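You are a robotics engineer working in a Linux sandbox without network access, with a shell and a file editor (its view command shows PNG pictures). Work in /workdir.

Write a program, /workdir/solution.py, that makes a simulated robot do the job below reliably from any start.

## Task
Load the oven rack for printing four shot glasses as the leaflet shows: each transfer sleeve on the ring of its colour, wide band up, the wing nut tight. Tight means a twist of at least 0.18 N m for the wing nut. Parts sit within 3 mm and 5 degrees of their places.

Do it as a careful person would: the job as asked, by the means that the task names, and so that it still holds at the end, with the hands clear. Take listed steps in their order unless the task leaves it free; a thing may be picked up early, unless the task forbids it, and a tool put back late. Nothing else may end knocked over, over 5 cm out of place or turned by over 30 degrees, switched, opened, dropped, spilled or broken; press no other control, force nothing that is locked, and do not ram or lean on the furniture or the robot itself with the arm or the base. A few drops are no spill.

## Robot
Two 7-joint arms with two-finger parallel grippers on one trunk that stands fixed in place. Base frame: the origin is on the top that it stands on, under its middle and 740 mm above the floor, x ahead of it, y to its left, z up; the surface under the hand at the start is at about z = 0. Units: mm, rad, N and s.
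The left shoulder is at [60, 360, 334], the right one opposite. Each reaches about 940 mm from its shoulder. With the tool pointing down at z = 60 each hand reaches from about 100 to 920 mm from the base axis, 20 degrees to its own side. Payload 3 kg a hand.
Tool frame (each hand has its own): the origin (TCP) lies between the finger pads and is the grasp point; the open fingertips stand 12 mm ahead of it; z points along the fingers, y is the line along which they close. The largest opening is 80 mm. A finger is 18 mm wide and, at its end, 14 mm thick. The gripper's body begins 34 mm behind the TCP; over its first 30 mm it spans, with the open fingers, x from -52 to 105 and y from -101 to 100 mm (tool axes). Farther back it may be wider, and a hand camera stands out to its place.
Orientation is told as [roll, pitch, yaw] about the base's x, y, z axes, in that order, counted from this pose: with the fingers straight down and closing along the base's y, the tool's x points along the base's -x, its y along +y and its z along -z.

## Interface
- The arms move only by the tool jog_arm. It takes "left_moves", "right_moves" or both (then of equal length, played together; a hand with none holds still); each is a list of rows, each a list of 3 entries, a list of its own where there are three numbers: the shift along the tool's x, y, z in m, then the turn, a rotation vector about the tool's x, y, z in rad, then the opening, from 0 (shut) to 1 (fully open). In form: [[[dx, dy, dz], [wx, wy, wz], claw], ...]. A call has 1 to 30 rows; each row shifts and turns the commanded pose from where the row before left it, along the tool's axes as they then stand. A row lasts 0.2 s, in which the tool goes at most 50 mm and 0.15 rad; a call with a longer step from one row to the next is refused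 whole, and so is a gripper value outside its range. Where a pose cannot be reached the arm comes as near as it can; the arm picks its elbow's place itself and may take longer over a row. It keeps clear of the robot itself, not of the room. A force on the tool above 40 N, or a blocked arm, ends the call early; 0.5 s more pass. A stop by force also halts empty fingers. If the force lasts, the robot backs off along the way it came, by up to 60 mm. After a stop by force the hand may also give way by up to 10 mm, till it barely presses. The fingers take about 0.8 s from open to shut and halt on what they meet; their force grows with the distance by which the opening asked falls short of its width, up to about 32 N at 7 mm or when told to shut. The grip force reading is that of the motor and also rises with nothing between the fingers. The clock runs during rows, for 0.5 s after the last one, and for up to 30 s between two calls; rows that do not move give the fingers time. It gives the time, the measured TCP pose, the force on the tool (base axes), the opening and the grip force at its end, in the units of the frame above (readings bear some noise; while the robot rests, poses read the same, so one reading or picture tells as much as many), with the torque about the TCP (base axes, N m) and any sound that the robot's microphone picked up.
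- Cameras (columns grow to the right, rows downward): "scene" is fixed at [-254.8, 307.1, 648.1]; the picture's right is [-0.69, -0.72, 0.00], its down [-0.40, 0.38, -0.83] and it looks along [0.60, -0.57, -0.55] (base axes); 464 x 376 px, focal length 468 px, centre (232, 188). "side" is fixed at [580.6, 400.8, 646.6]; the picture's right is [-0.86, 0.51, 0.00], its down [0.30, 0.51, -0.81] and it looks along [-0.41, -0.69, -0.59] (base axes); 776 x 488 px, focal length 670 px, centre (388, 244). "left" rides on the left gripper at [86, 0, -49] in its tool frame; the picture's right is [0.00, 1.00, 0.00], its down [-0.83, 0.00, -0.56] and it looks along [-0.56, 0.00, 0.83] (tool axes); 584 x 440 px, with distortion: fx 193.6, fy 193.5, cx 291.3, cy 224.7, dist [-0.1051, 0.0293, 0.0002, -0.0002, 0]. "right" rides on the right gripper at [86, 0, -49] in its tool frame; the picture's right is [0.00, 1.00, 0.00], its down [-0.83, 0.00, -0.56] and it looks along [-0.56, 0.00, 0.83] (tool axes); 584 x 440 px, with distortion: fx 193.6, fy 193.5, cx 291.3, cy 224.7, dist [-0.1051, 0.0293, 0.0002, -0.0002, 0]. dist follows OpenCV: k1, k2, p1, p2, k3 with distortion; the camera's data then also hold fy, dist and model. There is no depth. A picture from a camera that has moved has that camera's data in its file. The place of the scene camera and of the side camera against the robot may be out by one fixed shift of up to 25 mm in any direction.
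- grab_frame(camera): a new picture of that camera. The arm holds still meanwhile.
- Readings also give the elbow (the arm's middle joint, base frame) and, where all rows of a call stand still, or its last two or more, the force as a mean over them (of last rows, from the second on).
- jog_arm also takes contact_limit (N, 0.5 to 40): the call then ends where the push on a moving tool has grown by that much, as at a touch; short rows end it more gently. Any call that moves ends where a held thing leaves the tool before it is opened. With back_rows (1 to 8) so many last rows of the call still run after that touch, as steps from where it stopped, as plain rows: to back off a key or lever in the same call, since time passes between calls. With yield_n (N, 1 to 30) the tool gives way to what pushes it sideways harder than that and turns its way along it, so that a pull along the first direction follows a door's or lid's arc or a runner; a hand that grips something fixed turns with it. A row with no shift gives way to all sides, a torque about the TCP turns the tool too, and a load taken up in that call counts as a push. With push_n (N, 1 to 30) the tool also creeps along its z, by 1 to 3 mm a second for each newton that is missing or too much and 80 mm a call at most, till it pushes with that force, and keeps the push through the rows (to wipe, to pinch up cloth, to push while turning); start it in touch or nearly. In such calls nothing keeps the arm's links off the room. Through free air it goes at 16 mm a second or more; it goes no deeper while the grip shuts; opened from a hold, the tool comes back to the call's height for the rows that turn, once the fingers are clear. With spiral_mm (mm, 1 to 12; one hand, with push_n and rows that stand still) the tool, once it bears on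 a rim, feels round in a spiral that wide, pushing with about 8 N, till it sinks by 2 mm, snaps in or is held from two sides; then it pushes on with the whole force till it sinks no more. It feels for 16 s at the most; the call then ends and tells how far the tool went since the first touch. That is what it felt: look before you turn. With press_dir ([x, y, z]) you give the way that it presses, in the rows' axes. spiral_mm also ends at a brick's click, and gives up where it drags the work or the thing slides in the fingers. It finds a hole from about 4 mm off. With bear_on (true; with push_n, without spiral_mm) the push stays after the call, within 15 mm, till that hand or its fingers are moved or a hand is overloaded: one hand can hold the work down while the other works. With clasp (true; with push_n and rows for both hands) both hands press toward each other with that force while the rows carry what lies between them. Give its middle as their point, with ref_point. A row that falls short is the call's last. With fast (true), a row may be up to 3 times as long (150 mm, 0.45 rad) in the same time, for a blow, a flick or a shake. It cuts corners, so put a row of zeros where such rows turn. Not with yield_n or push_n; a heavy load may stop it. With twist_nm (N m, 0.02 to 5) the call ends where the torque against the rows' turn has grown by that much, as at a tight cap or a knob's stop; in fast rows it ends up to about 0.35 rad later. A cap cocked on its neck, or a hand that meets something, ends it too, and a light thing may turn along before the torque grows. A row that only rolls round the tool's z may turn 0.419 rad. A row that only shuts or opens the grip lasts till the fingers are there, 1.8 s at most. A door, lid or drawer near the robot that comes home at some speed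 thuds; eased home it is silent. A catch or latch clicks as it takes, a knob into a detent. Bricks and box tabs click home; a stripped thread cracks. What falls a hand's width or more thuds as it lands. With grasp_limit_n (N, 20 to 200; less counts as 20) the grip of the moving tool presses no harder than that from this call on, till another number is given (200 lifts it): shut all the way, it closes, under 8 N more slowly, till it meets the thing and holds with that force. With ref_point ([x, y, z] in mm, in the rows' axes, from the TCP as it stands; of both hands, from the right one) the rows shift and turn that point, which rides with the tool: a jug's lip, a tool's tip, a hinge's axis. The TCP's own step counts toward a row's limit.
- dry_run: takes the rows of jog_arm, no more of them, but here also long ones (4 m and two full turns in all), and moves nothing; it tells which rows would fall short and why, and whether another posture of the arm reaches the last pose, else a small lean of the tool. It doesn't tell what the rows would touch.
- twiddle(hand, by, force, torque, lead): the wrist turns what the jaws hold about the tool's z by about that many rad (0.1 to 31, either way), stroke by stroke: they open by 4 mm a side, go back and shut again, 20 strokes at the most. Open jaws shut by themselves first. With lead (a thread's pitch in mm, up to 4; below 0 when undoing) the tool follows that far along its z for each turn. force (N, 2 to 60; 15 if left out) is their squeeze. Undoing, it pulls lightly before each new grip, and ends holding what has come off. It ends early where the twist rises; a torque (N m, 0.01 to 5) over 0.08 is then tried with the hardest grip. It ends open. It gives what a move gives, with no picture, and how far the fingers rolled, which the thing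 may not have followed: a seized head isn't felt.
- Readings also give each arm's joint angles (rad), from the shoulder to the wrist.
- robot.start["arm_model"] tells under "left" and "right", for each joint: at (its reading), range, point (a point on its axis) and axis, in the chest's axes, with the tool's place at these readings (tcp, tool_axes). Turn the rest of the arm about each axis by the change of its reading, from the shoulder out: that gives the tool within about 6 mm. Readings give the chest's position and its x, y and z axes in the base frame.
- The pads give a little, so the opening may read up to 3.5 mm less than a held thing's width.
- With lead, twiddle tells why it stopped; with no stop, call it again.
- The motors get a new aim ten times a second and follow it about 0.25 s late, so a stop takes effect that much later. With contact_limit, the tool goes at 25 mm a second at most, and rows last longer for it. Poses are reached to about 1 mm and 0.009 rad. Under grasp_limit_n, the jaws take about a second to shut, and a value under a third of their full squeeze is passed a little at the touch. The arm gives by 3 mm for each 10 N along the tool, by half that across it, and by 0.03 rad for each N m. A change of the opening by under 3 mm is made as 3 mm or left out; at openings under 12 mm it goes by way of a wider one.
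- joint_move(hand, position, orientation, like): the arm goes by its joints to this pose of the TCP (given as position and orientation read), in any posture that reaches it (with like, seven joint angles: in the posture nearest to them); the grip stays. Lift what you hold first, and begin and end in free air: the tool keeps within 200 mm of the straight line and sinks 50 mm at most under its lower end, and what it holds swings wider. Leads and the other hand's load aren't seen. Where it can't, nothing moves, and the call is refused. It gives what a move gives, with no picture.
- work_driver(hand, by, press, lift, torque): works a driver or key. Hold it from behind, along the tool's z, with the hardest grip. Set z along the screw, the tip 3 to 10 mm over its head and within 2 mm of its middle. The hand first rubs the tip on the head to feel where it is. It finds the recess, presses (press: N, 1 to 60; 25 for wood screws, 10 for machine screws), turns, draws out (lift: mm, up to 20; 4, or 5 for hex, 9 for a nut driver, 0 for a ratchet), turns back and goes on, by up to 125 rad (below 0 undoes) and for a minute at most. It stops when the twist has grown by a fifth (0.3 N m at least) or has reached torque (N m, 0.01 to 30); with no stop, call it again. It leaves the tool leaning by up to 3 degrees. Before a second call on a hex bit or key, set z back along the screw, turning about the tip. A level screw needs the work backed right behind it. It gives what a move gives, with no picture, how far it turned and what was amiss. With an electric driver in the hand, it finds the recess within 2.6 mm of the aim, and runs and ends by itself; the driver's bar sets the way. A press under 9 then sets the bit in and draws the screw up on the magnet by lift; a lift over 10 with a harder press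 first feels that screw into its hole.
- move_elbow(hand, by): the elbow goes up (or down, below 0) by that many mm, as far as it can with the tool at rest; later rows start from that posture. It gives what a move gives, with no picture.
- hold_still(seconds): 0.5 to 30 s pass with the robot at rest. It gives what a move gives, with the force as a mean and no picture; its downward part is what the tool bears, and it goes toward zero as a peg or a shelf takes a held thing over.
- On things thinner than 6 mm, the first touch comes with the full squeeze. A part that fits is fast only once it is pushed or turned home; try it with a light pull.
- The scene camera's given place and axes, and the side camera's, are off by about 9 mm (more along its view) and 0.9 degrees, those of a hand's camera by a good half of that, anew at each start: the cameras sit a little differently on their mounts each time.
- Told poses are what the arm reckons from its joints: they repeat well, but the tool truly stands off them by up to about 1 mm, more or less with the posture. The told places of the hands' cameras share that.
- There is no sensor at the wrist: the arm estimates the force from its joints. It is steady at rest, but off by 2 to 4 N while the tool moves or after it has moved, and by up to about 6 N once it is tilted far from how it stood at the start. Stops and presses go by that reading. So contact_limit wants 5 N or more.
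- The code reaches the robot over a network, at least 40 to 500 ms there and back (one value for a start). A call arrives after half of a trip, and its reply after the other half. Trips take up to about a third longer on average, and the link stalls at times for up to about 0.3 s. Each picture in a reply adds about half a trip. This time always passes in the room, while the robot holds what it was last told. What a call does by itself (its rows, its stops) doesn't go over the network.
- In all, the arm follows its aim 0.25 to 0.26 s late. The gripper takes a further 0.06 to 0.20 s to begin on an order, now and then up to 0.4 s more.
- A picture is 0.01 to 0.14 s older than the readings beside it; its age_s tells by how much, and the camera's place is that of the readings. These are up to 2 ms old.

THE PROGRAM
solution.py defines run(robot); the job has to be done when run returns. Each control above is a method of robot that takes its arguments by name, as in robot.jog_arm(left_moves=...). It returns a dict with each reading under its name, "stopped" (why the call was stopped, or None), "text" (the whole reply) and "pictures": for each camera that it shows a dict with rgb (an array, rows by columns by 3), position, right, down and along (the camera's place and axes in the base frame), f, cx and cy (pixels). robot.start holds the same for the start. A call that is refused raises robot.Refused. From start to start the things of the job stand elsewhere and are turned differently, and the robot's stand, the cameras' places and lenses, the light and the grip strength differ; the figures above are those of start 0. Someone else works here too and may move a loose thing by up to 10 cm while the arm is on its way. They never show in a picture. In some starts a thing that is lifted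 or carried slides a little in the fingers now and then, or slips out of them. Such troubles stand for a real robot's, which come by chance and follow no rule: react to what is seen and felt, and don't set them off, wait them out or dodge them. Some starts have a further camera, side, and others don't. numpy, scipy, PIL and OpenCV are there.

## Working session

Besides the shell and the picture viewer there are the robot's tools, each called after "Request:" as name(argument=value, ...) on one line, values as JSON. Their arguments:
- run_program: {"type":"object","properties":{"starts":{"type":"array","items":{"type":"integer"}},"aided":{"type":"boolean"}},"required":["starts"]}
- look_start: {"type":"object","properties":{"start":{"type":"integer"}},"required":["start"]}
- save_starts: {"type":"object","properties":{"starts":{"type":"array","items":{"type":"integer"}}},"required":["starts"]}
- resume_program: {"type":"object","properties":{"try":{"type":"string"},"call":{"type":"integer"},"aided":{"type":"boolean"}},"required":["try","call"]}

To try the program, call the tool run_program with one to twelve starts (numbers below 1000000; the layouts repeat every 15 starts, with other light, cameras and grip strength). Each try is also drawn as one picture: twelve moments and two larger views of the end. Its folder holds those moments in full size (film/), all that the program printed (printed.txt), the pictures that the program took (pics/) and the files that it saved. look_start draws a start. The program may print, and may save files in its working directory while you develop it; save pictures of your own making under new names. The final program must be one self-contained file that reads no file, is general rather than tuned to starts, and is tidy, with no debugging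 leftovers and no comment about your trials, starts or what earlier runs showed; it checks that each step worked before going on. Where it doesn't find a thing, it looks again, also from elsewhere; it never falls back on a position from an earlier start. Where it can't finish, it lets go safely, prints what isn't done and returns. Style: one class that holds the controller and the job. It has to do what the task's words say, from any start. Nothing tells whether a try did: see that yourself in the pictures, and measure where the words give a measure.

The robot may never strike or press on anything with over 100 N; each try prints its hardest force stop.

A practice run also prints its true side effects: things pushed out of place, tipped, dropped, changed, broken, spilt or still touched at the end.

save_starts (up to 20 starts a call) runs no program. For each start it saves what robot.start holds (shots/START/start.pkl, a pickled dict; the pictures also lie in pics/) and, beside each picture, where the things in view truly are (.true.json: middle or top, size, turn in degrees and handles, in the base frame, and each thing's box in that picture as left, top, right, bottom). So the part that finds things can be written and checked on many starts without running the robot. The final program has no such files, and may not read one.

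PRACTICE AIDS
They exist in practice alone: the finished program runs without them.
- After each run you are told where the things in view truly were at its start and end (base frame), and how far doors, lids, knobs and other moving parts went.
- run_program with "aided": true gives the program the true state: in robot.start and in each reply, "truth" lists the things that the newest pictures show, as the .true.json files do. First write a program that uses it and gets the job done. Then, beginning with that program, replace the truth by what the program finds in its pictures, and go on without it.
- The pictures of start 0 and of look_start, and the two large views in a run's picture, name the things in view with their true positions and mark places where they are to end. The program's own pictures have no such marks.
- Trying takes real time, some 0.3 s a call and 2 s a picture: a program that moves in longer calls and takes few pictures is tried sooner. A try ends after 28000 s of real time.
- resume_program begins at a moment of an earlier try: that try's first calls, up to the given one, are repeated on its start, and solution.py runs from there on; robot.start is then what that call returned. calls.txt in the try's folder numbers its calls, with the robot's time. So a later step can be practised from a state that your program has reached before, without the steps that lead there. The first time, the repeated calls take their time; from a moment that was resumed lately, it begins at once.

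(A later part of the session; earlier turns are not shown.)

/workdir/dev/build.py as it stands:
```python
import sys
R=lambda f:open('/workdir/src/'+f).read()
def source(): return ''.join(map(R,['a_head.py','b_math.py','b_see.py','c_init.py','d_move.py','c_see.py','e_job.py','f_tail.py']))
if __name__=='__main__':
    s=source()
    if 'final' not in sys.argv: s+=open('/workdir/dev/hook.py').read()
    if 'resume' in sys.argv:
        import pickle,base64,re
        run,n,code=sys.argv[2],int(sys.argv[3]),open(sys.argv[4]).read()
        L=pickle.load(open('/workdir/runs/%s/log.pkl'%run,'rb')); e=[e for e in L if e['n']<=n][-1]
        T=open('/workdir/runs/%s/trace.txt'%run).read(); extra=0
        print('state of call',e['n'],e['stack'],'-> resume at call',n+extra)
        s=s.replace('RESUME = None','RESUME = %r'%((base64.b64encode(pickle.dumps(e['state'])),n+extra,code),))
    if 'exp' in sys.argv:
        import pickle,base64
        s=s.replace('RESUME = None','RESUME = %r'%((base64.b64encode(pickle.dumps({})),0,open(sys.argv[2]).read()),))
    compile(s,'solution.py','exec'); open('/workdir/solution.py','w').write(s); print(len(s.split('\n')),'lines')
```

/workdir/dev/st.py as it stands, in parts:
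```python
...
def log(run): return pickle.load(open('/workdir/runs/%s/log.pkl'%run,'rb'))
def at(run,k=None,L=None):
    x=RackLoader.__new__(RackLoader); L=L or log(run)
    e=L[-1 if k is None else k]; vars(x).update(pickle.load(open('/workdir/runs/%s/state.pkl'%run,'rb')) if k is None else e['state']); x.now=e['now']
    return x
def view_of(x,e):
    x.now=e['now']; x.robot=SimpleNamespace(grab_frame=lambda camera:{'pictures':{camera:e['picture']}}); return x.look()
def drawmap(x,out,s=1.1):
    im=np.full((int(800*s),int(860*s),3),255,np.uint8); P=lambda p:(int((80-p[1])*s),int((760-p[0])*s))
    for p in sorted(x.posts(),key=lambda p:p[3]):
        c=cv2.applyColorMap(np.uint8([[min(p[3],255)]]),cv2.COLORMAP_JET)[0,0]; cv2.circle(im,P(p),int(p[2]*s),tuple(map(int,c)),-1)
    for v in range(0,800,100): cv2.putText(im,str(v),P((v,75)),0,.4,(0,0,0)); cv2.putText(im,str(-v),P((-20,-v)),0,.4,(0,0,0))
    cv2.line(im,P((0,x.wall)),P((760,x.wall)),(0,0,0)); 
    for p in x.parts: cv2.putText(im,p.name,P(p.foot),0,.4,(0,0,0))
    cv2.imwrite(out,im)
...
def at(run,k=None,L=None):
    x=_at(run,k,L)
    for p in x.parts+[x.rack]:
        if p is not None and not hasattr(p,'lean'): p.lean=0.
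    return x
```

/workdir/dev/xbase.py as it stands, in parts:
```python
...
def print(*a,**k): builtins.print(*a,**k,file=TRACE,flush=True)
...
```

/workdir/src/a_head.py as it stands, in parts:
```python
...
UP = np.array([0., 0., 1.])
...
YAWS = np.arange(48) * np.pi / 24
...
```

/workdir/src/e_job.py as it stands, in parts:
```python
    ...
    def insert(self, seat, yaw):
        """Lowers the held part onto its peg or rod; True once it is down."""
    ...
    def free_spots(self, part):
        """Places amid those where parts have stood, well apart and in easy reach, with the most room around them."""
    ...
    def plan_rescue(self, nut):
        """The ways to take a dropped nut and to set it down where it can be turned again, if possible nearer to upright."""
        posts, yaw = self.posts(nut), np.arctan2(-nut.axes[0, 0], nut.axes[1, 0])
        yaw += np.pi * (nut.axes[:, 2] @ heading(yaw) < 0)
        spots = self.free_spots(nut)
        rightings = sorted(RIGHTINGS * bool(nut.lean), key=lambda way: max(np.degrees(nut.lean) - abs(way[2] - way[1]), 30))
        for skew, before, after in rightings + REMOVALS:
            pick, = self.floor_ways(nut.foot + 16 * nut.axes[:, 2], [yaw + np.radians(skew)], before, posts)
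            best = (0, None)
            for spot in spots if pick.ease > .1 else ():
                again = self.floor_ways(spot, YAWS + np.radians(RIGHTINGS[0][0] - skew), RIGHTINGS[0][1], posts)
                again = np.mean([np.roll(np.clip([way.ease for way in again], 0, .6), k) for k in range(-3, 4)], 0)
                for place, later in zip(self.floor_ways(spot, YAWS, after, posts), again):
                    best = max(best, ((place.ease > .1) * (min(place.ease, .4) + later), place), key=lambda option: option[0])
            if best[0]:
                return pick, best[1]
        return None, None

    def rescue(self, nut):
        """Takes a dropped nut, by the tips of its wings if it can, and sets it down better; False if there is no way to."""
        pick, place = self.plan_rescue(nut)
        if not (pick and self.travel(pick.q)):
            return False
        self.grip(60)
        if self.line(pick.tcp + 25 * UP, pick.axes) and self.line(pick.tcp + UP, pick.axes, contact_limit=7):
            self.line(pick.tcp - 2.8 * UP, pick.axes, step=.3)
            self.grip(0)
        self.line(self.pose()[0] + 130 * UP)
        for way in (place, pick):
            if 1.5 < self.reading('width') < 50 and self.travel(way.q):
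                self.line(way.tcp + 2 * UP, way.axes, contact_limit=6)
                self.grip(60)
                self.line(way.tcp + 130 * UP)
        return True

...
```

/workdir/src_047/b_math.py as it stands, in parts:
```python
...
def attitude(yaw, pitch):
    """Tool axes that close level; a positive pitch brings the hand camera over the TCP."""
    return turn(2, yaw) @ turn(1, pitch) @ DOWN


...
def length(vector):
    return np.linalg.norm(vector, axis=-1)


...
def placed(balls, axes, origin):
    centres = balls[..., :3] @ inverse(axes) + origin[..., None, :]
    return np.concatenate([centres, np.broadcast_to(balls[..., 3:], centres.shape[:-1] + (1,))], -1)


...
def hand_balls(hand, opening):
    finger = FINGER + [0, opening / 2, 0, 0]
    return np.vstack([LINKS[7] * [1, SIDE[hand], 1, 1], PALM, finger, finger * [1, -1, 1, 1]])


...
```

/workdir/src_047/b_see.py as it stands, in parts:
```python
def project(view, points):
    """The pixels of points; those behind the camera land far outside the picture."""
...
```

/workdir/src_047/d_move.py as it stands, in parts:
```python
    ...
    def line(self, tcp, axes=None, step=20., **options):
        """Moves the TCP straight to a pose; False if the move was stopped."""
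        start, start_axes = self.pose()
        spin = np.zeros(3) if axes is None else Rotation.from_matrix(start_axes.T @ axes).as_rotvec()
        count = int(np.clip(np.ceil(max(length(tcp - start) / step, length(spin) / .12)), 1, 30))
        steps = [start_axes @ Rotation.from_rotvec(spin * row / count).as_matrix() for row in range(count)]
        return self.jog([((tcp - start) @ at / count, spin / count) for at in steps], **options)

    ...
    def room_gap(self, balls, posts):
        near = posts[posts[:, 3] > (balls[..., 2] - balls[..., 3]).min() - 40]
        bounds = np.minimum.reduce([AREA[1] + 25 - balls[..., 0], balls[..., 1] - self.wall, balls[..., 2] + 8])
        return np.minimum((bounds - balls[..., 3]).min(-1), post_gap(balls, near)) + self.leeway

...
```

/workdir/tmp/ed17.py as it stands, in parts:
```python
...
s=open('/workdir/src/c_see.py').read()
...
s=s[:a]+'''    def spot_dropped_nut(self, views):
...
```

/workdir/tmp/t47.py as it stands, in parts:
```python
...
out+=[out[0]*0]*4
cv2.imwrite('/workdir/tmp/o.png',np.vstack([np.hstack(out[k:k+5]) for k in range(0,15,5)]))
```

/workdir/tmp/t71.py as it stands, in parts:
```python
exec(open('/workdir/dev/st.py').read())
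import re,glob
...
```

```bash
cd /workdir; cat > tmp/t72.py <<'E'
exec(open('/workdir/dev/st.py').read())
for run in ('053_start161','052_start161'):
    x=at(run); drawmap(x,'/workdir/tmp/m_%s.png'%run[:3])
    nut=[p for p in x.parts if p.name=='nut'][0]; print(nut.foot,np.degrees(nut.lean))
    posts=x.posts(nut); c=nut.foot+16*nut.axes[:,2]
    for opening in (60,48,34):
      for p in (-30,-20,-10,0,15,25,34,46):
        axes=attitude(YAWS,np.radians(p)); tcp=np.array([*c[:2],16.])
        g=x.room_gap(placed(hand_balls('right',opening),axes,np.tile(tcp,(48,1))),posts)
        print(opening,p,'best gap %.1f at yaw %d'%(g.max(),np.degrees(YAWS[g.argmax()])),end=' | ')
      print()
    for lee in (4,6,8,10,12):
        x.leeway=lee; r=x.plan_rescue(nut); print(lee,r[0] and (r[0].ease,np.degrees(np.arccos(-r[0].axes[2,2]))))
E
python tmp/t72.py; python - <<'E'
import sys; exec(open('/workdir/dev/st.py').read())
L=log('053_start161'); ims=[]
for e in L[-11:]:
    x=at('053_start161',L.index(e) if 0 else None); v=view_of(x,e); p=project(v,np.array([[491,-537,10.]]))[0]
    if 40<p[0]<540 and 40<p[1]<400: ims.append(cv2.resize(e['picture']['rgb'][int(p[1])-40:int(p[1])+40,int(p[0])-40:int(p[0])+40,::-1],None,fx=2.5,fy=2.5))
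cv2.imwrite('/workdir/tmp/o.png',np.vstack([np.hstack(ims[:4]),np.hstack(ims[-4:])]))
E
```

```text
[ 491.94 -536.94   -0.  ] 0.0
60 -30 best gap -2.2 at yaw 344 | 60 -20 best gap -4.5 at yaw 352 | 60 -10 best gap -12.7 at yaw 352 | 60 0 best gap -18.2 at yaw 344 | 60 15 best gap -20.4 at yaw 202 | 60 25 best gap -14.8 at yaw 202 | 60 34 best gap -8.9 at yaw 180 | 60 46 best gap -2.3 at yaw 165 | 
48 -30 best gap 0.1 at yaw 344 | 48 -20 best gap -4.5 at yaw 352 | 48 -10 best gap -12.7 at yaw 352 | 48 0 best gap -18.2 at yaw 344 | 48 15 best gap -20.4 at yaw 202 | 48 25 best gap -12.3 at yaw 202 | 48 34 best gap -8.6 at yaw 187 | 48 46 best gap 0.9 at yaw 165 | 
34 -30 best gap 1.6 at yaw 352 | 34 -20 best gap -3.8 at yaw 0 | 34 -10 best gap -12.7 at yaw 352 | 34 0 best gap -18.2 at yaw 344 | 34 15 best gap -20.4 at yaw 202 | 34 25 best gap -11.7 at yaw 202 | 34 34 best gap -7.1 at yaw 195 | 34 46 best gap 1.0 at yaw 172 | 
4 None
6 (np.float64(0.12694692526046014), np.float64(46.0))
8 (np.float64(0.37694692526046014), np.float64(46.0))
10 (np.float64(0.6269469252604601), np.float64(46.0))
12 (np.float64(0.8769469252604601), np.float64(46.0))
[ 272.85 -454.07   22.47] 130.08839675913978
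60 -30 best gap -6.2 at yaw 82 | 60 -20 best gap -6.5 at yaw 75 | 60 -10 best gap -7.9 at yaw 75 | 60 0 best gap -14.4 at yaw 82 | 60 15 best gap -12.8 at yaw 285 | 60 25 best gap -7.8 at yaw 255 | 60 34 best gap -6.2 at yaw 262 | 60 46 best gap -6.0 at yaw 262 | 
48 -30 best gap -6.2 at yaw 82 | 48 -20 best gap -6.8 at yaw 75 | 48 -10 best gap -7.9 at yaw 75 | 48 0 best gap -14.4 at yaw 82 | 48 15 best gap -12.8 at yaw 285 | 48 25 best gap -7.8 at yaw 255 | 48 34 best gap -6.2 at yaw 262 | 48 46 best gap -6.0 at yaw 262 | 
34 -30 best gap -6.2 at yaw 75 | 34 -20 best gap -6.0 at yaw 75 | 34 -10 best gap -7.9 at yaw 75 | 34 0 best gap -14.4 at yaw 82 | 34 15 best gap -12.8 at yaw 285 | 34 25 best gap -7.8 at yaw 255 | 34 34 best gap -6.2 at yaw 262 | 34 46 best gap -6.0 at yaw 262 | 
4 None
6 None
8 (np.float64(0.10724325727183184), np.float64(25.000000000000004))
10 (np.float64(0.34344128045354005), np.float64(25.000000000000004))
12 (np.float64(0.5822825851163825), np.float64(25.000000000000004))
```

View /workdir/tmp/o.png

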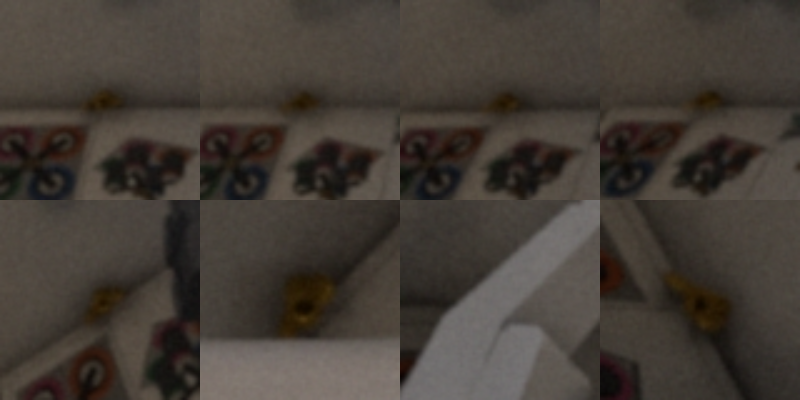

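```bash
cd /workdir; cat > tmp/p6.py <<'E'
import sys; sys.path.insert(0,'/workdir/dev'); from sub import sub
sub('e_job.py','''        spots = self.free_spots(nut)
        rightings''','''        posts[length(posts[:, :2] - nut.foot[:2]) < 120, 2:] -= self.leeway
        spots = self.free_spots(nut)
        rightings''',
'''        if self.line(pick.tcp + 25 * UP, pick.axes) and self.line(pick.tcp + UP, pick.axes, contact_limit=7):
''','''        if all(self.line(pick.tcp + height * UP, pick.axes, contact_limit=7) for height in (25, 1)):
''')
E
python tmp/p6.py; python tmp/t72.py | grep -v gap; python dev/build.py
```

```text
[ 491.94 -536.94   -0.  ] 0.0
4 (np.float64(0.3769469848651049), np.float64(46.0))
6 (np.float64(0.8769469848651049), np.float64(46.0))
8 (np.float64(0.3605854950817042), np.float64(34.00000000000001))
10 (np.float64(0.8523309689580291), np.float64(34.00000000000001))
12 (np.float64(1.2839887243329375), np.float64(34.00000000000001))
[ 272.85 -454.07   22.47] 130.08839675913978
4 (np.float64(0.10958461712557635), np.float64(25.000000000000004))
6 (np.float64(0.5966086806974372), np.float64(25.000000000000004))
8 (np.float64(0.6757565346892942), np.float64(25.000000000000004))
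10 (np.float64(0.6757565346892942), np.float64(25.000000000000004))
12 (np.float64(0.6757565346892942), np.float64(25.000000000000004))
1725 lines
```

Request:
run_program(starts=[170,171,172,173,174,175,176,177,178,179,180,181])

```text
start 170: the program ran to its end; ended at 841 s after 643 calls; force stops 0; side effects: none; picture: runs/054_start170/film.png
truly, at the start (base frame, mm): oven rack middle [245.0, -390.0, 59.0], turned -93.0 degrees; white shot glass middle [208.0, -525.0, 40.0], turned -97.0 degrees; sunrise transfer sleeve middle [363.0, -638.0, 37.0], turned -83.0 degrees; silicone wrap middle [220.0, -243.0, 32.0], turned -114.0 degrees; white shot glass middle [290.0, -532.0, 40.0], turned -94.0 degrees; flower transfer sleeve middle [171.0, -632.0, 37.0], turned -51.0 degrees; silicone wrap middle [169.0, -147.0, 32.0], turned -106.0 degrees; white shot glass middle [403.0, -463.0, 40.0], turned -78.0 degrees; mountain transfer sleeve middle [448.0, -568.0, 37.0], turned -65.0 degrees; silicone wrap middle [313.0, -253.0, 32.0], turned -97.0 degrees; white shot glass middle [377.0, -529.0, 40.0], turned -105.0 degrees; wave transfer sleeve middle [279.0, -599.0, 37.0], turned -47.0 degrees; silicone wrap middle [298.0, -154.0, 32.0], turned -82.0 degrees; hold-down cross middle [425.0, -210.0, 8.0], turned -84.0 degrees; wing nut middle [459.0, -346.0, 11.0], turned -53.0 degrees; leaflet middle [608.0, -396.0, 139.0], turned -93.0 degrees
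truly, at the end (base frame, mm): oven rack middle [278.0, -381.0, 59.0], turned -93.0 degrees; white shot glass middle [319.0, -426.0, 48.0], turned -127.0 degrees; sunrise transfer sleeve middle [237.0, -337.0, 45.0], turned -149.0 degrees; silicone wrap middle [319.0, -425.0, 40.0], turned -147.0 degrees; white shot glass middle [322.0, -341.0, 48.0], turned -149.0 degrees; flower transfer sleeve middle [233.0, -422.0, 45.0], turned -169.0 degrees; silicone wrap middle [322.0, -342.0, 40.0], turned -177.0 degrees; white shot glass middle [232.0, -422.0, 48.0], turned 175.0 degrees; mountain transfer sleeve middle [318.0, -425.0, 45.0], turned -165.0 degrees; silicone wrap middle [233.0, -421.0, 40.0], turned -140.0 degrees; white shot glass middle [237.0, -336.0, 48.0], turned -93.0 degrees; wave transfer sleeve middle [322.0, -341.0, 45.0], turned -88.0 degrees; silicone wrap middle [238.0, -336.0, 40.0], turned -153.0 degrees; hold-down cross middle [277.0, -381.0, 96.0], turned -3.0 degrees; wing nut middle [278.0, -381.0, 115.0], turned 80.0 degrees
The rack is loaded and the wing nut is tight.

start 171: the program ran to its end; ended at 846 s after 551 calls; force stops 0; side effects: none; picture: runs/054_start171/film.png
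truly, at the start (base frame, mm): oven rack middle [237.0, -397.0, 59.0], turned -85.0 degrees; white shot glass middle [224.0, -534.0, 40.0], turned -97.0 degrees; sunrise transfer sleeve middle [365.0, -624.0, 37.0], turned -108.0 degrees; silicone wrap middle [176.0, -252.0, 32.0], turned -97.0 degrees; white shot glass middle [294.0, -531.0, 40.0], turned -83.0 degrees; flower transfer sleeve middle [156.0, -561.0, 37.0], turned -49.0 degrees; silicone wrap middle [234.0, -159.0, 32.0], turned -95.0 degrees; white shot glass middle [403.0, -406.0, 40.0], turned -85.0 degrees; mountain transfer sleeve middle [450.0, -617.0, 37.0], turned -38.0 degrees; silicone wrap middle [266.0, -240.0, 32.0], turned -107.0 degrees; white shot glass middle [394.0, -498.0, 40.0], turned -88.0 degrees; wave transfer sleeve middle [260.0, -609.0, 37.0], turned -50.0 degrees; silicone wrap middle [305.0, -165.0, 32.0], turned -90.0 degrees; hold-down cross middle [414.0, -226.0, 8.0], turned -96.0 degrees; wing nut middle [445.0, -345.0, 11.0], turned -17.0 degrees; shipping label middle [412.0, -65.0, 75.0], turned -90.0 degrees
truly, at the end (base frame, mm): oven rack middle [278.0, -398.0, 59.0], turned -86.0 degrees; white shot glass middle [324.0, -438.0, 48.0], turned -101.0 degrees; sunrise transfer sleeve middle [232.0, -358.0, 45.0], turned -120.0 degrees; silicone wrap middle [324.0, -437.0, 40.0], turned -144.0 degrees; white shot glass middle [318.0, -352.0, 48.0], turned -94.0 degrees; flower transfer sleeve middle [238.0, -444.0, 45.0], turned -81.0 degrees; silicone wrap middle [239.0, -445.0, 40.0], turned -144.0 degrees; white shot glass middle [238.0, -443.0, 48.0], turned 174.0 degrees; mountain transfer sleeve middle [324.0, -438.0, 45.0], turned -172.0 degrees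; silicone wrap middle [317.0, -352.0, 40.0], turned -116.0 degrees; white shot glass middle [232.0, -359.0, 48.0], turned -8.0 degrees; wave transfer sleeve middle [317.0, -352.0, 45.0], turned -98.0 degrees; silicone wrap middle [231.0, -357.0, 40.0], turned -53.0 degrees; hold-down cross middle [277.0, -398.0, 96.0], turned 4.0 degrees; wing nut middle [278.0, -398.0, 115.0], turned 141.0 degrees
The rack is loaded and the wing nut is tight.

start 172: the program ran to its end; ended at 968 s after 646 calls; force stops 0; side effects: none; picture: runs/054_start172/film.png
truly, at the start (base frame, mm): oven rack middle [255.0, -291.0, 59.0], turned -81.0 degrees; white shot glass middle [211.0, -423.0, 40.0], turned -88.0 degrees; sunrise transfer sleeve middle [434.0, -406.0, 37.0], turned -114.0 degrees; silicone wrap middle [104.0, -204.0, 32.0], turned -76.0 degrees; white shot glass middle [290.0, -426.0, 40.0], turned -90.0 degrees; flower transfer sleeve middle [181.0, -501.0, 37.0], turned -49.0 degrees; silicone wrap middle [118.0, -63.0, 32.0], turned -85.0 degrees; white shot glass middle [441.0, -341.0, 40.0], turned -79.0 degrees; mountain transfer sleeve middle [371.0, -494.0, 37.0], turned -80.0 degrees; silicone wrap middle [346.0, -138.0, 32.0], turned -78.0 degrees; white shot glass middle [509.0, -333.0, 40.0], turned -90.0 degrees; wave transfer sleeve middle [265.0, -536.0, 37.0], turned -31.0 degrees; silicone wrap middle [250.0, -89.0, 32.0], turned -108.0 degrees; hold-down cross middle [461.0, -130.0, 8.0], turned -85.0 degrees; wing nut middle [424.0, -261.0, 11.0], turned -49.0 degrees; leaflet middle [628.0, -232.0, 139.0], turned -90.0 degrees
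truly, at the end (base frame, mm): oven rack middle [271.0, -292.0, 59.0], turned -82.0 degrees; white shot glass middle [307.0, -243.0, 48.0], turned -4.0 degrees; sunrise transfer sleeve middle [222.0, -255.0, 45.0], turned -112.0 degrees; silicone wrap middle [308.0, -245.0, 40.0], turned -101.0 degrees; white shot glass middle [320.0, -330.0, 48.0], turned -55.0 degrees; flower transfer sleeve middle [235.0, -340.0, 45.0], turned -101.0 degrees; silicone wrap middle [319.0, -329.0, 40.0], turned -32.0 degrees; white shot glass middle [223.0, -255.0, 48.0], turned -78.0 degrees; mountain transfer sleeve middle [320.0, -329.0, 45.0], turned -149.0 degrees; silicone wrap middle [235.0, -339.0, 40.0], turned 142.0 degrees; white shot glass middle [235.0, -341.0, 48.0], turned 83.0 degrees; wave transfer sleeve middle [308.0, -244.0, 45.0], turned -71.0 degrees; silicone wrap middle [222.0, -255.0, 40.0], turned -61.0 degrees; hold-down cross middle [271.0, -293.0, 96.0], turned 99.0 degrees; wing nut middle [271.0, -292.0, 115.0], turned 112.0 degrees
The rack is loaded and the wing nut is tight.

start 173: the program ran to its end; ended at 1095 s after 651 calls; force stops 0; side effects: none; picture: runs/054_start173/film.png
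truly, at the start (base frame, mm): oven rack middle [238.0, -386.0, 59.0], turned -93.0 degrees; white shot glass middle [198.0, -528.0, 40.0], turned -104.0 degrees; sunrise transfer sleeve middle [295.0, -527.0, 37.0], turned -104.0 degrees; silicone wrap middle [226.0, -246.0, 32.0], turned -90.0 degrees; white shot glass middle [395.0, -438.0, 40.0], turned -116.0 degrees; silicone wrap middle [157.0, -185.0, 32.0], turned -89.0 degrees; white shot glass middle [475.0, -437.0, 40.0], turned -97.0 degrees; mountain transfer sleeve middle [501.0, -580.0, 37.0], turned -60.0 degrees; silicone wrap middle [306.0, -248.0, 32.0], turned -88.0 degrees; white shot glass middle [421.0, -504.0, 40.0], turned -109.0 degrees; wave transfer sleeve middle [330.0, -629.0, 37.0], turned -44.0 degrees; silicone wrap middle [259.0, -149.0, 32.0], turned -111.0 degrees; hold-down cross middle [437.0, -218.0, 8.0], turned -89.0 degrees; wing nut middle [412.0, -336.0, 11.0], turned -12.0 degrees; shipping label middle [412.0, -65.0, 75.0], turned -90.0 degrees; label feeder middle [438.0, -65.0, 38.0], turned -90.0 degrees
truly, at the end (base frame, mm): oven rack middle [273.0, -369.0, 59.0], turned -93.0 degrees; white shot glass middle [318.0, -328.0, 48.0], turned -21.0 degrees; sunrise transfer sleeve middle [232.0, -325.0, 45.0], turned -47.0 degrees; silicone wrap middle [312.0, -413.0, 40.0], turned -82.0 degrees; white shot glass middle [314.0, -414.0, 48.0], turned -141.0 degrees; flower transfer sleeve middle [228.0, -410.0, 45.0], turned -98.0 degrees; silicone wrap middle [317.0, -329.0, 40.0], turned -70.0 degrees; white shot glass middle [228.0, -409.0, 48.0], turned 80.0 degrees; mountain transfer sleeve middle [313.0, -413.0, 45.0], turned 131.0 degrees; silicone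 wrap middle [231.0, -326.0, 40.0], turned -109.0 degrees; white shot glass middle [233.0, -325.0, 48.0], turned -40.0 degrees; wave transfer sleeve middle [318.0, -329.0, 45.0], turned -96.0 degrees; silicone wrap middle [228.0, -410.0, 40.0], turned 167.0 degrees; hold-down cross middle [274.0, -369.0, 96.0], turned -3.0 degrees; wing nut middle [273.0, -369.0, 115.0], turned 80.0 degrees
The rack is loaded and the wing nut is tight.

start 174: the program ran to its end; ended at 908 s after 576 calls; force stops 0; side effects: none; picture: runs/054_start174/film.png
truly, at the start (base frame, mm): oven rack middle [247.0, -384.0, 59.0], turned -92.0 degrees; white shot glass middle [227.0, -507.0, 40.0], turned -86.0 degrees; sunrise transfer sleeve middle [362.0, -554.0, 37.0], turned -94.0 degrees; silicone wrap middle [226.0, -247.0, 32.0], turned -96.0 degrees; white shot glass middle [299.0, -519.0, 40.0], turned -87.0 degrees; flower transfer sleeve middle [182.0, -594.0, 37.0], turned -54.0 degrees; silicone wrap middle [222.0, -173.0, 32.0], turned -90.0 degrees; white shot glass middle [404.0, -435.0, 40.0], turned -102.0 degrees; mountain transfer sleeve middle [407.0, -626.0, 37.0], turned -72.0 degrees; silicone wrap middle [302.0, -238.0, 32.0], turned -92.0 degrees; white shot glass middle [429.0, -518.0, 40.0], turned -113.0 degrees; wave transfer sleeve middle [265.0, -606.0, 37.0], turned -48.0 degrees; silicone wrap middle [311.0, -141.0, 32.0], turned -87.0 degrees; hold-down cross middle [413.0, -201.0, 8.0], turned -87.0 degrees; wing nut middle [377.0, -328.0, 11.0], turned -32.0 degrees; shipping label middle [412.0, -65.0, 75.0], turned -90.0 degrees
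truly, at the end (base frame, mm): oven rack middle [263.0, -368.0, 59.0], turned -91.0 degrees; white shot glass middle [305.0, -411.0, 48.0], turned -117.0 degrees; sunrise transfer sleeve middle [220.0, -324.0, 45.0], turned -86.0 degrees; silicone wrap middle [306.0, -409.0, 40.0], turned -136.0 degrees; white shot glass middle [307.0, -325.0, 48.0], turned -132.0 degrees; flower transfer sleeve middle [219.0, -412.0, 45.0], turned -78.0 degrees; silicone wrap middle [305.0, -326.0, 40.0], turned -150.0 degrees; white shot glass middle [219.0, -411.0, 48.0], turned 144.0 degrees; mountain transfer sleeve middle [305.0, -410.0, 45.0], turned -139.0 degrees; silicone wrap middle [219.0, -412.0, 40.0], turned -116.0 degrees; white shot glass middle [220.0, -324.0, 48.0], turned -136.0 degrees; wave transfer sleeve middle [306.0, -326.0, 45.0], turned -94.0 degrees; silicone wrap middle [221.0, -323.0, 40.0], turned -24.0 degrees; hold-down cross middle [262.0, -367.0, 96.0], turned -1.0 degrees; wing nut middle [263.0, -368.0, 115.0], turned -76.0 degrees
The rack is loaded and the wing nut is tight.

start 175: the program ran to its end; ended at 1253 s after 808 calls; force stops 0; side effects: none; picture: runs/054_start175/film.png
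truly, at the start (base frame, mm): oven rack middle [257.0, -394.0, 59.0], turned -92.0 degrees; white shot glass middle [206.0, -523.0, 40.0], turned -79.0 degrees; sunrise transfer sleeve middle [365.0, -625.0, 37.0], turned -85.0 degrees; silicone wrap middle [221.0, -237.0, 32.0], turned -89.0 degrees; white shot glass middle [291.0, -518.0, 40.0], turned -91.0 degrees; flower transfer sleeve middle [149.0, -621.0, 37.0], turned -77.0 degrees; silicone wrap middle [134.0, -159.0, 32.0], turned -119.0 degrees; white shot glass middle [419.0, -455.0, 40.0], turned -86.0 degrees; mountain transfer sleeve middle [454.0, -584.0, 37.0], turned -35.0 degrees; silicone wrap middle [291.0, -247.0, 32.0], turned -89.0 degrees; white shot glass middle [431.0, -514.0, 40.0], turned -92.0 degrees; wave transfer sleeve middle [278.0, -574.0, 37.0], turned -2.0 degrees; silicone wrap middle [306.0, -158.0, 32.0], turned -79.0 degrees; hold-down cross middle [429.0, -227.0, 8.0], turned -93.0 degrees; wing nut middle [468.0, -380.0, 11.0], turned -31.0 degrees; shipping label middle [412.0, -65.0, 75.0], turned -90.0 degrees
truly, at the end (base frame, mm): oven rack middle [282.0, -387.0, 59.0], turned -93.0 degrees; white shot glass middle [323.0, -432.0, 48.0], turned -112.0 degrees; sunrise transfer sleeve middle [242.0, -342.0, 45.0], turned -104.0 degrees; silicone wrap middle [322.0, -433.0, 40.0], turned -155.0 degrees; white shot glass middle [327.0, -346.0, 48.0], turned -154.0 degrees; flower transfer sleeve middle [236.0, -428.0, 45.0], turned 134.0 degrees; silicone wrap middle [326.0, -347.0, 40.0], turned 146.0 degrees; white shot glass middle [236.0, -427.0, 48.0], turned 166.0 degrees; mountain transfer sleeve middle [322.0, -432.0, 45.0], turned -98.0 degrees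; silicone wrap middle [235.0, -428.0, 40.0], turned -141.0 degrees; white shot glass middle [242.0, -342.0, 48.0], turned -18.0 degrees; wave transfer sleeve middle [327.0, -346.0, 45.0], turned 19.0 degrees; silicone wrap middle [242.0, -341.0, 40.0], turned 179.0 degrees; hold-down cross middle [282.0, -386.0, 96.0], turned -3.0 degrees; wing nut middle [282.0, -387.0, 115.0], turned -52.0 degrees
The rack is loaded and the wing nut is tight.

start 176: the program ran to its end; ended at 948 s after 609 calls; force stops 0; side effects: none; picture: runs/054_start176/film.png
truly, at the start (base frame, mm): oven rack middle [293.0, -384.0, 59.0], turned -89.0 degrees; white shot glass middle [130.0, -490.0, 40.0], turned -101.0 degrees; sunrise transfer sleeve middle [366.0, -599.0, 37.0], turned -89.0 degrees; silicone wrap middle [150.0, -267.0, 32.0], turned -106.0 degrees; white shot glass middle [248.0, -513.0, 40.0], turned -80.0 degrees; flower transfer sleeve middle [100.0, -583.0, 37.0], turned -84.0 degrees; silicone wrap middle [234.0, -191.0, 32.0], turned -78.0 degrees; white shot glass middle [341.0, -525.0, 40.0], turned -89.0 degrees; mountain transfer sleeve middle [443.0, -622.0, 37.0], turned -67.0 degrees; silicone wrap middle [305.0, -248.0, 32.0], turned -90.0 degrees; white shot glass middle [430.0, -510.0, 40.0], turned -112.0 degrees; wave transfer sleeve middle [291.0, -603.0, 37.0], turned -37.0 degrees; silicone wrap middle [322.0, -174.0, 32.0], turned -85.0 degrees; hold-down cross middle [424.0, -225.0, 8.0], turned -87.0 degrees; wing nut middle [443.0, -449.0, 11.0], turned -36.0 degrees; leaflet middle [585.0, -441.0, 139.0], turned -90.0 degrees
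truly, at the end (base frame, mm): oven rack middle [292.0, -382.0, 59.0], turned -89.0 degrees; white shot glass middle [335.0, -425.0, 48.0], turned -115.0 degrees; sunrise transfer sleeve middle [248.0, -339.0, 45.0], turned -172.0 degrees; silicone wrap middle [336.0, -425.0, 40.0], turned 173.0 degrees; white shot glass middle [335.0, -338.0, 48.0], turned -87.0 degrees; flower transfer sleeve middle [250.0, -425.0, 45.0], turned 177.0 degrees; silicone wrap middle [334.0, -340.0, 40.0], turned -102.0 degrees; white shot glass middle [249.0, -425.0, 48.0], turned -163.0 degrees; mountain transfer sleeve middle [335.0, -425.0, 45.0], turned 167.0 degrees; silicone wrap middle [249.0, -426.0, 40.0], turned -157.0 degrees; white shot glass middle [248.0, -340.0, 48.0], turned -171.0 degrees; wave transfer sleeve middle [335.0, -339.0, 45.0], turned -28.0 degrees; silicone wrap middle [248.0, -338.0, 40.0], turned -58.0 degrees; hold-down cross middle [292.0, -383.0, 96.0], turned 91.0 degrees; wing nut middle [292.0, -382.0, 115.0], turned 119.0 degrees
The rack is loaded and the wing nut is tight.

start 177: the program ran to its end; ended at 1155 s after 764 calls; force stops 0; side effects: none; picture: runs/054_start177/film.png
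truly, at the start (base frame, mm): oven rack middle [259.0, -403.0, 59.0], turned -93.0 degrees; white shot glass middle [229.0, -533.0, 40.0], turned -92.0 degrees; sunrise transfer sleeve middle [364.0, -609.0, 37.0], turned -84.0 degrees; silicone wrap middle [218.0, -250.0, 32.0], turned -88.0 degrees; white shot glass middle [292.0, -534.0, 40.0], turned -89.0 degrees; silicone wrap middle [134.0, -160.0, 32.0], turned -78.0 degrees; white shot glass middle [443.0, -446.0, 40.0], turned -108.0 degrees; mountain transfer sleeve middle [457.0, -539.0, 37.0], turned -23.0 degrees; silicone wrap middle [321.0, -257.0, 32.0], turned -96.0 degrees; white shot glass middle [367.0, -528.0, 40.0], turned -90.0 degrees; wave transfer sleeve middle [288.0, -595.0, 37.0], turned 6.0 degrees; silicone wrap middle [280.0, -151.0, 32.0], turned -72.0 degrees; hold-down cross middle [429.0, -213.0, 8.0], turned -80.0 degrees; wing nut middle [429.0, -312.0, 11.0], turned -17.0 degrees; shipping label middle [412.0, -65.0, 75.0], turned -90.0 degrees; leaflet middle [658.0, 175.0, 139.0], turned -90.0 degrees
truly, at the end (base frame, mm): oven rack middle [283.0, -394.0, 59.0], turned -94.0 degrees; white shot glass middle [329.0, -354.0, 48.0], turned -111.0 degrees; sunrise transfer sleeve middle [243.0, -347.0, 45.0], turned -107.0 degrees; silicone wrap middle [322.0, -438.0, 40.0], turned -96.0 degrees; white shot glass middle [238.0, -434.0, 48.0], turned 178.0 degrees; flower transfer sleeve middle [238.0, -434.0, 45.0], turned -132.0 degrees; silicone wrap middle [329.0, -354.0, 40.0], turned -158.0 degrees; white shot glass middle [243.0, -348.0, 48.0], turned -127.0 degrees; mountain transfer sleeve middle [322.0, -439.0, 45.0], turned -86.0 degrees; silicone wrap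 middle [238.0, -433.0, 40.0], turned -133.0 degrees; white shot glass middle [323.0, -439.0, 48.0], turned -38.0 degrees; wave transfer sleeve middle [329.0, -354.0, 45.0], turned -150.0 degrees; silicone wrap middle [243.0, -347.0, 40.0], turned -163.0 degrees; hold-down cross middle [283.0, -394.0, 96.0], turned -3.0 degrees; wing nut middle [283.0, -394.0, 115.0], turned 94.0 degrees
The rack is loaded and the wing nut is tight.

start 178: the program ran to its end; ended at 930 s after 580 calls; force stops 0; side effects: none; picture: runs/054_start178/film.png
truly, at the start (base frame, mm): oven rack middle [269.0, -391.0, 59.0], turned -89.0 degrees; white shot glass middle [229.0, -532.0, 40.0], turned -96.0 degrees; sunrise transfer sleeve middle [362.0, -598.0, 37.0], turned -90.0 degrees; silicone wrap middle [219.0, -258.0, 32.0], turned -92.0 degrees; white shot glass middle [290.0, -526.0, 40.0], turned -90.0 degrees; silicone wrap middle [161.0, -162.0, 32.0], turned -93.0 degrees; white shot glass middle [439.0, -470.0, 40.0], turned -85.0 degrees; mountain transfer sleeve middle [443.0, -629.0, 37.0], turned -59.0 degrees; silicone wrap middle [298.0, -252.0, 32.0], turned -96.0 degrees; white shot glass middle [420.0, -526.0, 40.0], turned -92.0 degrees; wave transfer sleeve middle [259.0, -604.0, 37.0], turned -54.0 degrees; silicone wrap middle [293.0, -146.0, 32.0], turned -86.0 degrees; hold-down cross middle [419.0, -216.0, 8.0], turned -94.0 degrees; wing nut middle [427.0, -393.0, 11.0], turned 2.0 degrees; shipping label middle [412.0, -65.0, 75.0], turned -90.0 degrees; label feeder middle [438.0, -65.0, 38.0], turned -90.0 degrees
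truly, at the end (base frame, mm): oven rack middle [282.0, -384.0, 59.0], turned -92.0 degrees; white shot glass middle [323.0, -428.0, 48.0], turned -53.0 degrees; sunrise transfer sleeve middle [239.0, -339.0, 45.0], turned -70.0 degrees; silicone wrap middle [323.0, -428.0, 40.0], turned -123.0 degrees; white shot glass middle [326.0, -342.0, 48.0], turned -84.0 degrees; flower transfer sleeve middle [237.0, -426.0, 45.0], turned -122.0 degrees; silicone wrap middle [325.0, -343.0, 40.0], turned -130.0 degrees; white shot glass middle [237.0, -426.0, 48.0], turned 169.0 degrees; mountain transfer sleeve middle [323.0, -428.0, 45.0], turned 152.0 degrees; silicone wrap middle [237.0, -426.0, 40.0], turned -146.0 degrees; white shot glass middle [240.0, -340.0, 48.0], turned 109.0 degrees; wave transfer sleeve middle [326.0, -343.0, 45.0], turned -48.0 degrees; silicone wrap middle [240.0, -339.0, 40.0], turned -162.0 degrees; hold-down cross middle [282.0, -384.0, 96.0], turned -2.0 degrees; wing nut middle [282.0, -384.0, 115.0], turned -47.0 degrees
The rack is loaded and the wing nut is tight.

start 179: the program ran to its end; ended at 921 s after 682 calls; force stops 0; side effects: none; picture: runs/054_start179/film.png
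truly, at the start (base frame, mm): oven rack middle [255.0, -380.0, 59.0], turned -87.0 degrees; white shot glass middle [161.0, -513.0, 40.0], turned -75.0 degrees; sunrise transfer sleeve middle [366.0, -614.0, 37.0], turned -85.0 degrees; silicone wrap middle [223.0, -245.0, 32.0], turned -91.0 degrees; white shot glass middle [280.0, -516.0, 40.0], turned -86.0 degrees; flower transfer sleeve middle [162.0, -581.0, 37.0], turned -53.0 degrees; silicone wrap middle [200.0, -149.0, 32.0], turned -107.0 degrees; white shot glass middle [358.0, -534.0, 40.0], turned -93.0 degrees; mountain transfer sleeve middle [434.0, -626.0, 37.0], turned -46.0 degrees; silicone wrap middle [305.0, -245.0, 32.0], turned -92.0 degrees; white shot glass middle [446.0, -501.0, 40.0], turned -55.0 degrees; wave transfer sleeve middle [247.0, -594.0, 37.0], turned -63.0 degrees; silicone wrap middle [303.0, -154.0, 32.0], turned -86.0 degrees; hold-down cross middle [419.0, -244.0, 8.0], turned -92.0 degrees; wing nut middle [420.0, -429.0, 11.0], turned -5.0 degrees; leaflet middle [658.0, 175.0, 139.0], turned -90.0 degrees
truly, at the end (base frame, mm): oven rack middle [275.0, -364.0, 59.0], turned -87.0 degrees; white shot glass middle [321.0, -403.0, 48.0], turned -89.0 degrees; sunrise transfer sleeve middle [230.0, -324.0, 45.0], turned -157.0 degrees; silicone wrap middle [320.0, -403.0, 40.0], turned -124.0 degrees; white shot glass middle [316.0, -318.0, 48.0], turned -97.0 degrees; flower transfer sleeve middle [235.0, -409.0, 45.0], turned -63.0 degrees; silicone wrap middle [316.0, -320.0, 40.0], turned 179.0 degrees; white shot glass middle [234.0, -409.0, 48.0], turned -150.0 degrees; mountain transfer sleeve middle [321.0, -403.0, 45.0], turned -91.0 degrees; silicone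 wrap middle [236.0, -408.0, 40.0], turned -144.0 degrees; white shot glass middle [230.0, -323.0, 48.0], turned -89.0 degrees; wave transfer sleeve middle [317.0, -319.0, 45.0], turned -57.0 degrees; silicone wrap middle [229.0, -324.0, 40.0], turned 103.0 degrees; hold-down cross middle [276.0, -363.0, 96.0], turned 3.0 degrees; wing nut middle [275.0, -364.0, 115.0], turned -33.0 degrees
The rack is loaded and the wing nut is tight.

start 180: the program ran to its end; ended at 1086 s after 619 calls; force stops 0; side effects: none; picture: runs/054_start180/film.png
truly, at the start (base frame, mm): oven rack middle [234.0, -286.0, 59.0], turned -90.0 degrees; white shot glass middle [179.0, -428.0, 40.0], turned -70.0 degrees; sunrise transfer sleeve middle [370.0, -455.0, 37.0], turned -89.0 degrees; silicone wrap middle [223.0, -147.0, 32.0], turned -76.0 degrees; white shot glass middle [292.0, -414.0, 40.0], turned -76.0 degrees; flower transfer sleeve middle [160.0, -494.0, 37.0], turned -84.0 degrees; silicone wrap middle [106.0, -93.0, 32.0], turned -85.0 degrees; white shot glass middle [446.0, -367.0, 40.0], turned -96.0 degrees; mountain transfer sleeve middle [464.0, -524.0, 37.0], turned -86.0 degrees; silicone wrap middle [299.0, -148.0, 32.0], turned -80.0 degrees; white shot glass middle [371.0, -392.0, 40.0], turned -81.0 degrees; wave transfer sleeve middle [302.0, -522.0, 37.0], turned -15.0 degrees; silicone wrap middle [275.0, -54.0, 32.0], turned -96.0 degrees; hold-down cross middle [456.0, -108.0, 8.0], turned -102.0 degrees; wing nut middle [369.0, -242.0, 11.0], turned -18.0 degrees; shipping label middle [412.0, 35.0, 75.0], turned -90.0 degrees
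truly, at the end (base frame, mm): oven rack middle [254.0, -264.0, 59.0], turned -90.0 degrees; white shot glass middle [297.0, -221.0, 48.0], turned 12.0 degrees; sunrise transfer sleeve middle [211.0, -220.0, 45.0], turned -81.0 degrees; silicone wrap middle [297.0, -222.0, 40.0], turned -109.0 degrees; white shot glass middle [297.0, -307.0, 48.0], turned -61.0 degrees; flower transfer sleeve middle [211.0, -306.0, 45.0], turned -145.0 degrees; silicone wrap middle [296.0, -307.0, 40.0], turned -2.0 degrees; white shot glass middle [211.0, -306.0, 48.0], turned 129.0 degrees; mountain transfer sleeve middle [297.0, -306.0, 45.0], turned -146.0 degrees; silicone wrap middle [211.0, -219.0, 40.0], turned -95.0 degrees; white shot glass middle [211.0, -220.0, 48.0], turned -73.0 degrees; wave transfer sleeve middle [297.0, -221.0, 45.0], turned -38.0 degrees; silicone wrap middle [212.0, -307.0, 40.0], turned -71.0 degrees; hold-down cross middle [255.0, -264.0, 96.0], turned 0.0 degrees; wing nut middle [254.0, -264.0, 115.0], turned -38.0 degrees
The rack is loaded and the wing nut is tight.

start 181: the program ran to its end; ended at 828 s after 575 calls; force stops 0; side effects: none; picture: runs/054_start181/film.png
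truly, at the start (base frame, mm): oven rack middle [291.0, -398.0, 59.0], turned -94.0 degrees; white shot glass middle [159.0, -516.0, 40.0], turned -101.0 degrees; sunrise transfer sleeve middle [362.0, -618.0, 37.0], turned -89.0 degrees; silicone wrap middle [179.0, -243.0, 32.0], turned -71.0 degrees; white shot glass middle [236.0, -532.0, 40.0], turned -91.0 degrees; flower transfer sleeve middle [109.0, -588.0, 37.0], turned -101.0 degrees; silicone wrap middle [209.0, -144.0, 32.0], turned -96.0 degrees; white shot glass middle [436.0, -427.0, 40.0], turned -63.0 degrees; mountain transfer sleeve middle [437.0, -595.0, 37.0], turned -39.0 degrees; silicone wrap middle [299.0, -257.0, 32.0], turned -101.0 degrees; white shot glass middle [454.0, -502.0, 40.0], turned -60.0 degrees; wave transfer sleeve middle [303.0, -536.0, 37.0], turned -28.0 degrees; silicone wrap middle [289.0, -176.0, 32.0], turned -61.0 degrees; hold-down cross middle [426.0, -220.0, 8.0], turned -96.0 degrees; wing nut middle [439.0, -345.0, 11.0], turned 4.0 degrees; shipping label middle [412.0, -65.0, 75.0], turned -90.0 degrees
truly, at the end (base frame, mm): oven rack middle [291.0, -397.0, 59.0], turned -94.0 degrees; white shot glass middle [331.0, -443.0, 48.0], turned -112.0 degrees; sunrise transfer sleeve middle [252.0, -351.0, 45.0], turned -105.0 degrees; silicone wrap middle [331.0, -442.0, 40.0], turned -93.0 degrees; white shot glass middle [337.0, -357.0, 48.0], turned -94.0 degrees; flower transfer sleeve middle [246.0, -437.0, 45.0], turned 165.0 degrees; silicone wrap middle [245.0, -437.0, 40.0], turned -131.0 degrees; white shot glass middle [245.0, -437.0, 48.0], turned 150.0 degrees; mountain transfer sleeve middle [332.0, -443.0, 45.0], turned -141.0 degrees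; silicone wrap middle [336.0, -355.0, 40.0], turned -75.0 degrees; white shot glass middle [252.0, -351.0, 48.0], turned -161.0 degrees; wave transfer sleeve middle [336.0, -356.0, 45.0], turned 15.0 degrees; silicone wrap middle [252.0, -351.0, 40.0], turned -148.0 degrees; hold-down cross middle [292.0, -397.0, 96.0], turned -4.0 degrees; wing nut middle [291.0, -397.0, 115.0], turned 133.0 degrees
The rack is loaded and the wing nut is tight.
```

```bash
cd /workdir; cat dev/stat.sh; bash dev/stat.sh 054
```

```text
for r in /workdir/runs/$1*; do t=$r/trace.txt; echo $(basename $r) surveys $(grep -c "> survey" $t) insertfail $(grep -c "< insert  = False" $t) spirals $(grep -c "spiral_mm" $t) relays $(grep -c "> relay" $t) fetchfail $(grep -c "< fetch  = False" $t) delivfail $(grep -c "< deliver  = False" $t) stands $(grep -c "< stand" $t) left $(grep -c "held thing left" $t) leant $(grep -c "leant on" $t) blocked $(grep -c "was blocked" $t) fallen $(grep -c "< spot_fallen" $t) tracebacks $(grep -c Traceback $t); done
054_start170 surveys 2 insertfail 0 spirals 0 relays 1 fetchfail 1 delivfail 0 stands 1 left 1 leant 0 blocked 0 fallen 0 tracebacks 0
054_start171 surveys 1 insertfail 0 spirals 0 relays 0 fetchfail 0 delivfail 0 stands 0 left 0 leant 0 blocked 0 fallen 0 tracebacks 0
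054_start172 surveys 3 insertfail 0 spirals 0 relays 0 fetchfail 1 delivfail 1 stands 1 left 1 leant 0 blocked 0 fallen 0 tracebacks 0
054_start173 surveys 4 insertfail 0 spirals 0 relays 0 fetchfail 3 delivfail 0 stands 0 left 3 leant 0 blocked 0 fallen 0 tracebacks 0
054_start174 surveys 2 insertfail 0 spirals 0 relays 0 fetchfail 1 delivfail 0 stands 0 left 0 leant 0 blocked 0 fallen 0 tracebacks 0
054_start175 surveys 7 insertfail 0 spirals 0 relays 0 fetchfail 2 delivfail 0 stands 1 left 3 leant 0 blocked 0 fallen 0 tracebacks 0
054_start176 surveys 2 insertfail 0 spirals 0 relays 1 fetchfail 1 delivfail 0 stands 1 left 0 leant 0 blocked 0 fallen 0 tracebacks 0
054_start177 surveys 6 insertfail 0 spirals 0 relays 1 fetchfail 3 delivfail 1 stands 1 left 4 leant 0 blocked 0 fallen 1 tracebacks 0
054_start178 surveys 2 insertfail 0 spirals 0 relays 1 fetchfail 1 delivfail 0 stands 0 left 1 leant 0 blocked 0 fallen 0 tracebacks 0
054_start179 surveys 4 insertfail 0 spirals 0 relays 0 fetchfail 2 delivfail 0 stands 0 left 0 leant 0 blocked 0 fallen 0 tracebacks 0
054_start180 surveys 2 insertfail 0 spirals 0 relays 2 fetchfail 1 delivfail 0 stands 1 left 0 leant 0 blocked 0 fallen 0 tracebacks 0
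054_start181 surveys 2 insertfail 0 spirals 0 relays 0 fetchfail 1 delivfail 0 stands 0 left 0 leant 0 blocked 0 fallen 0 tracebacks 0
```

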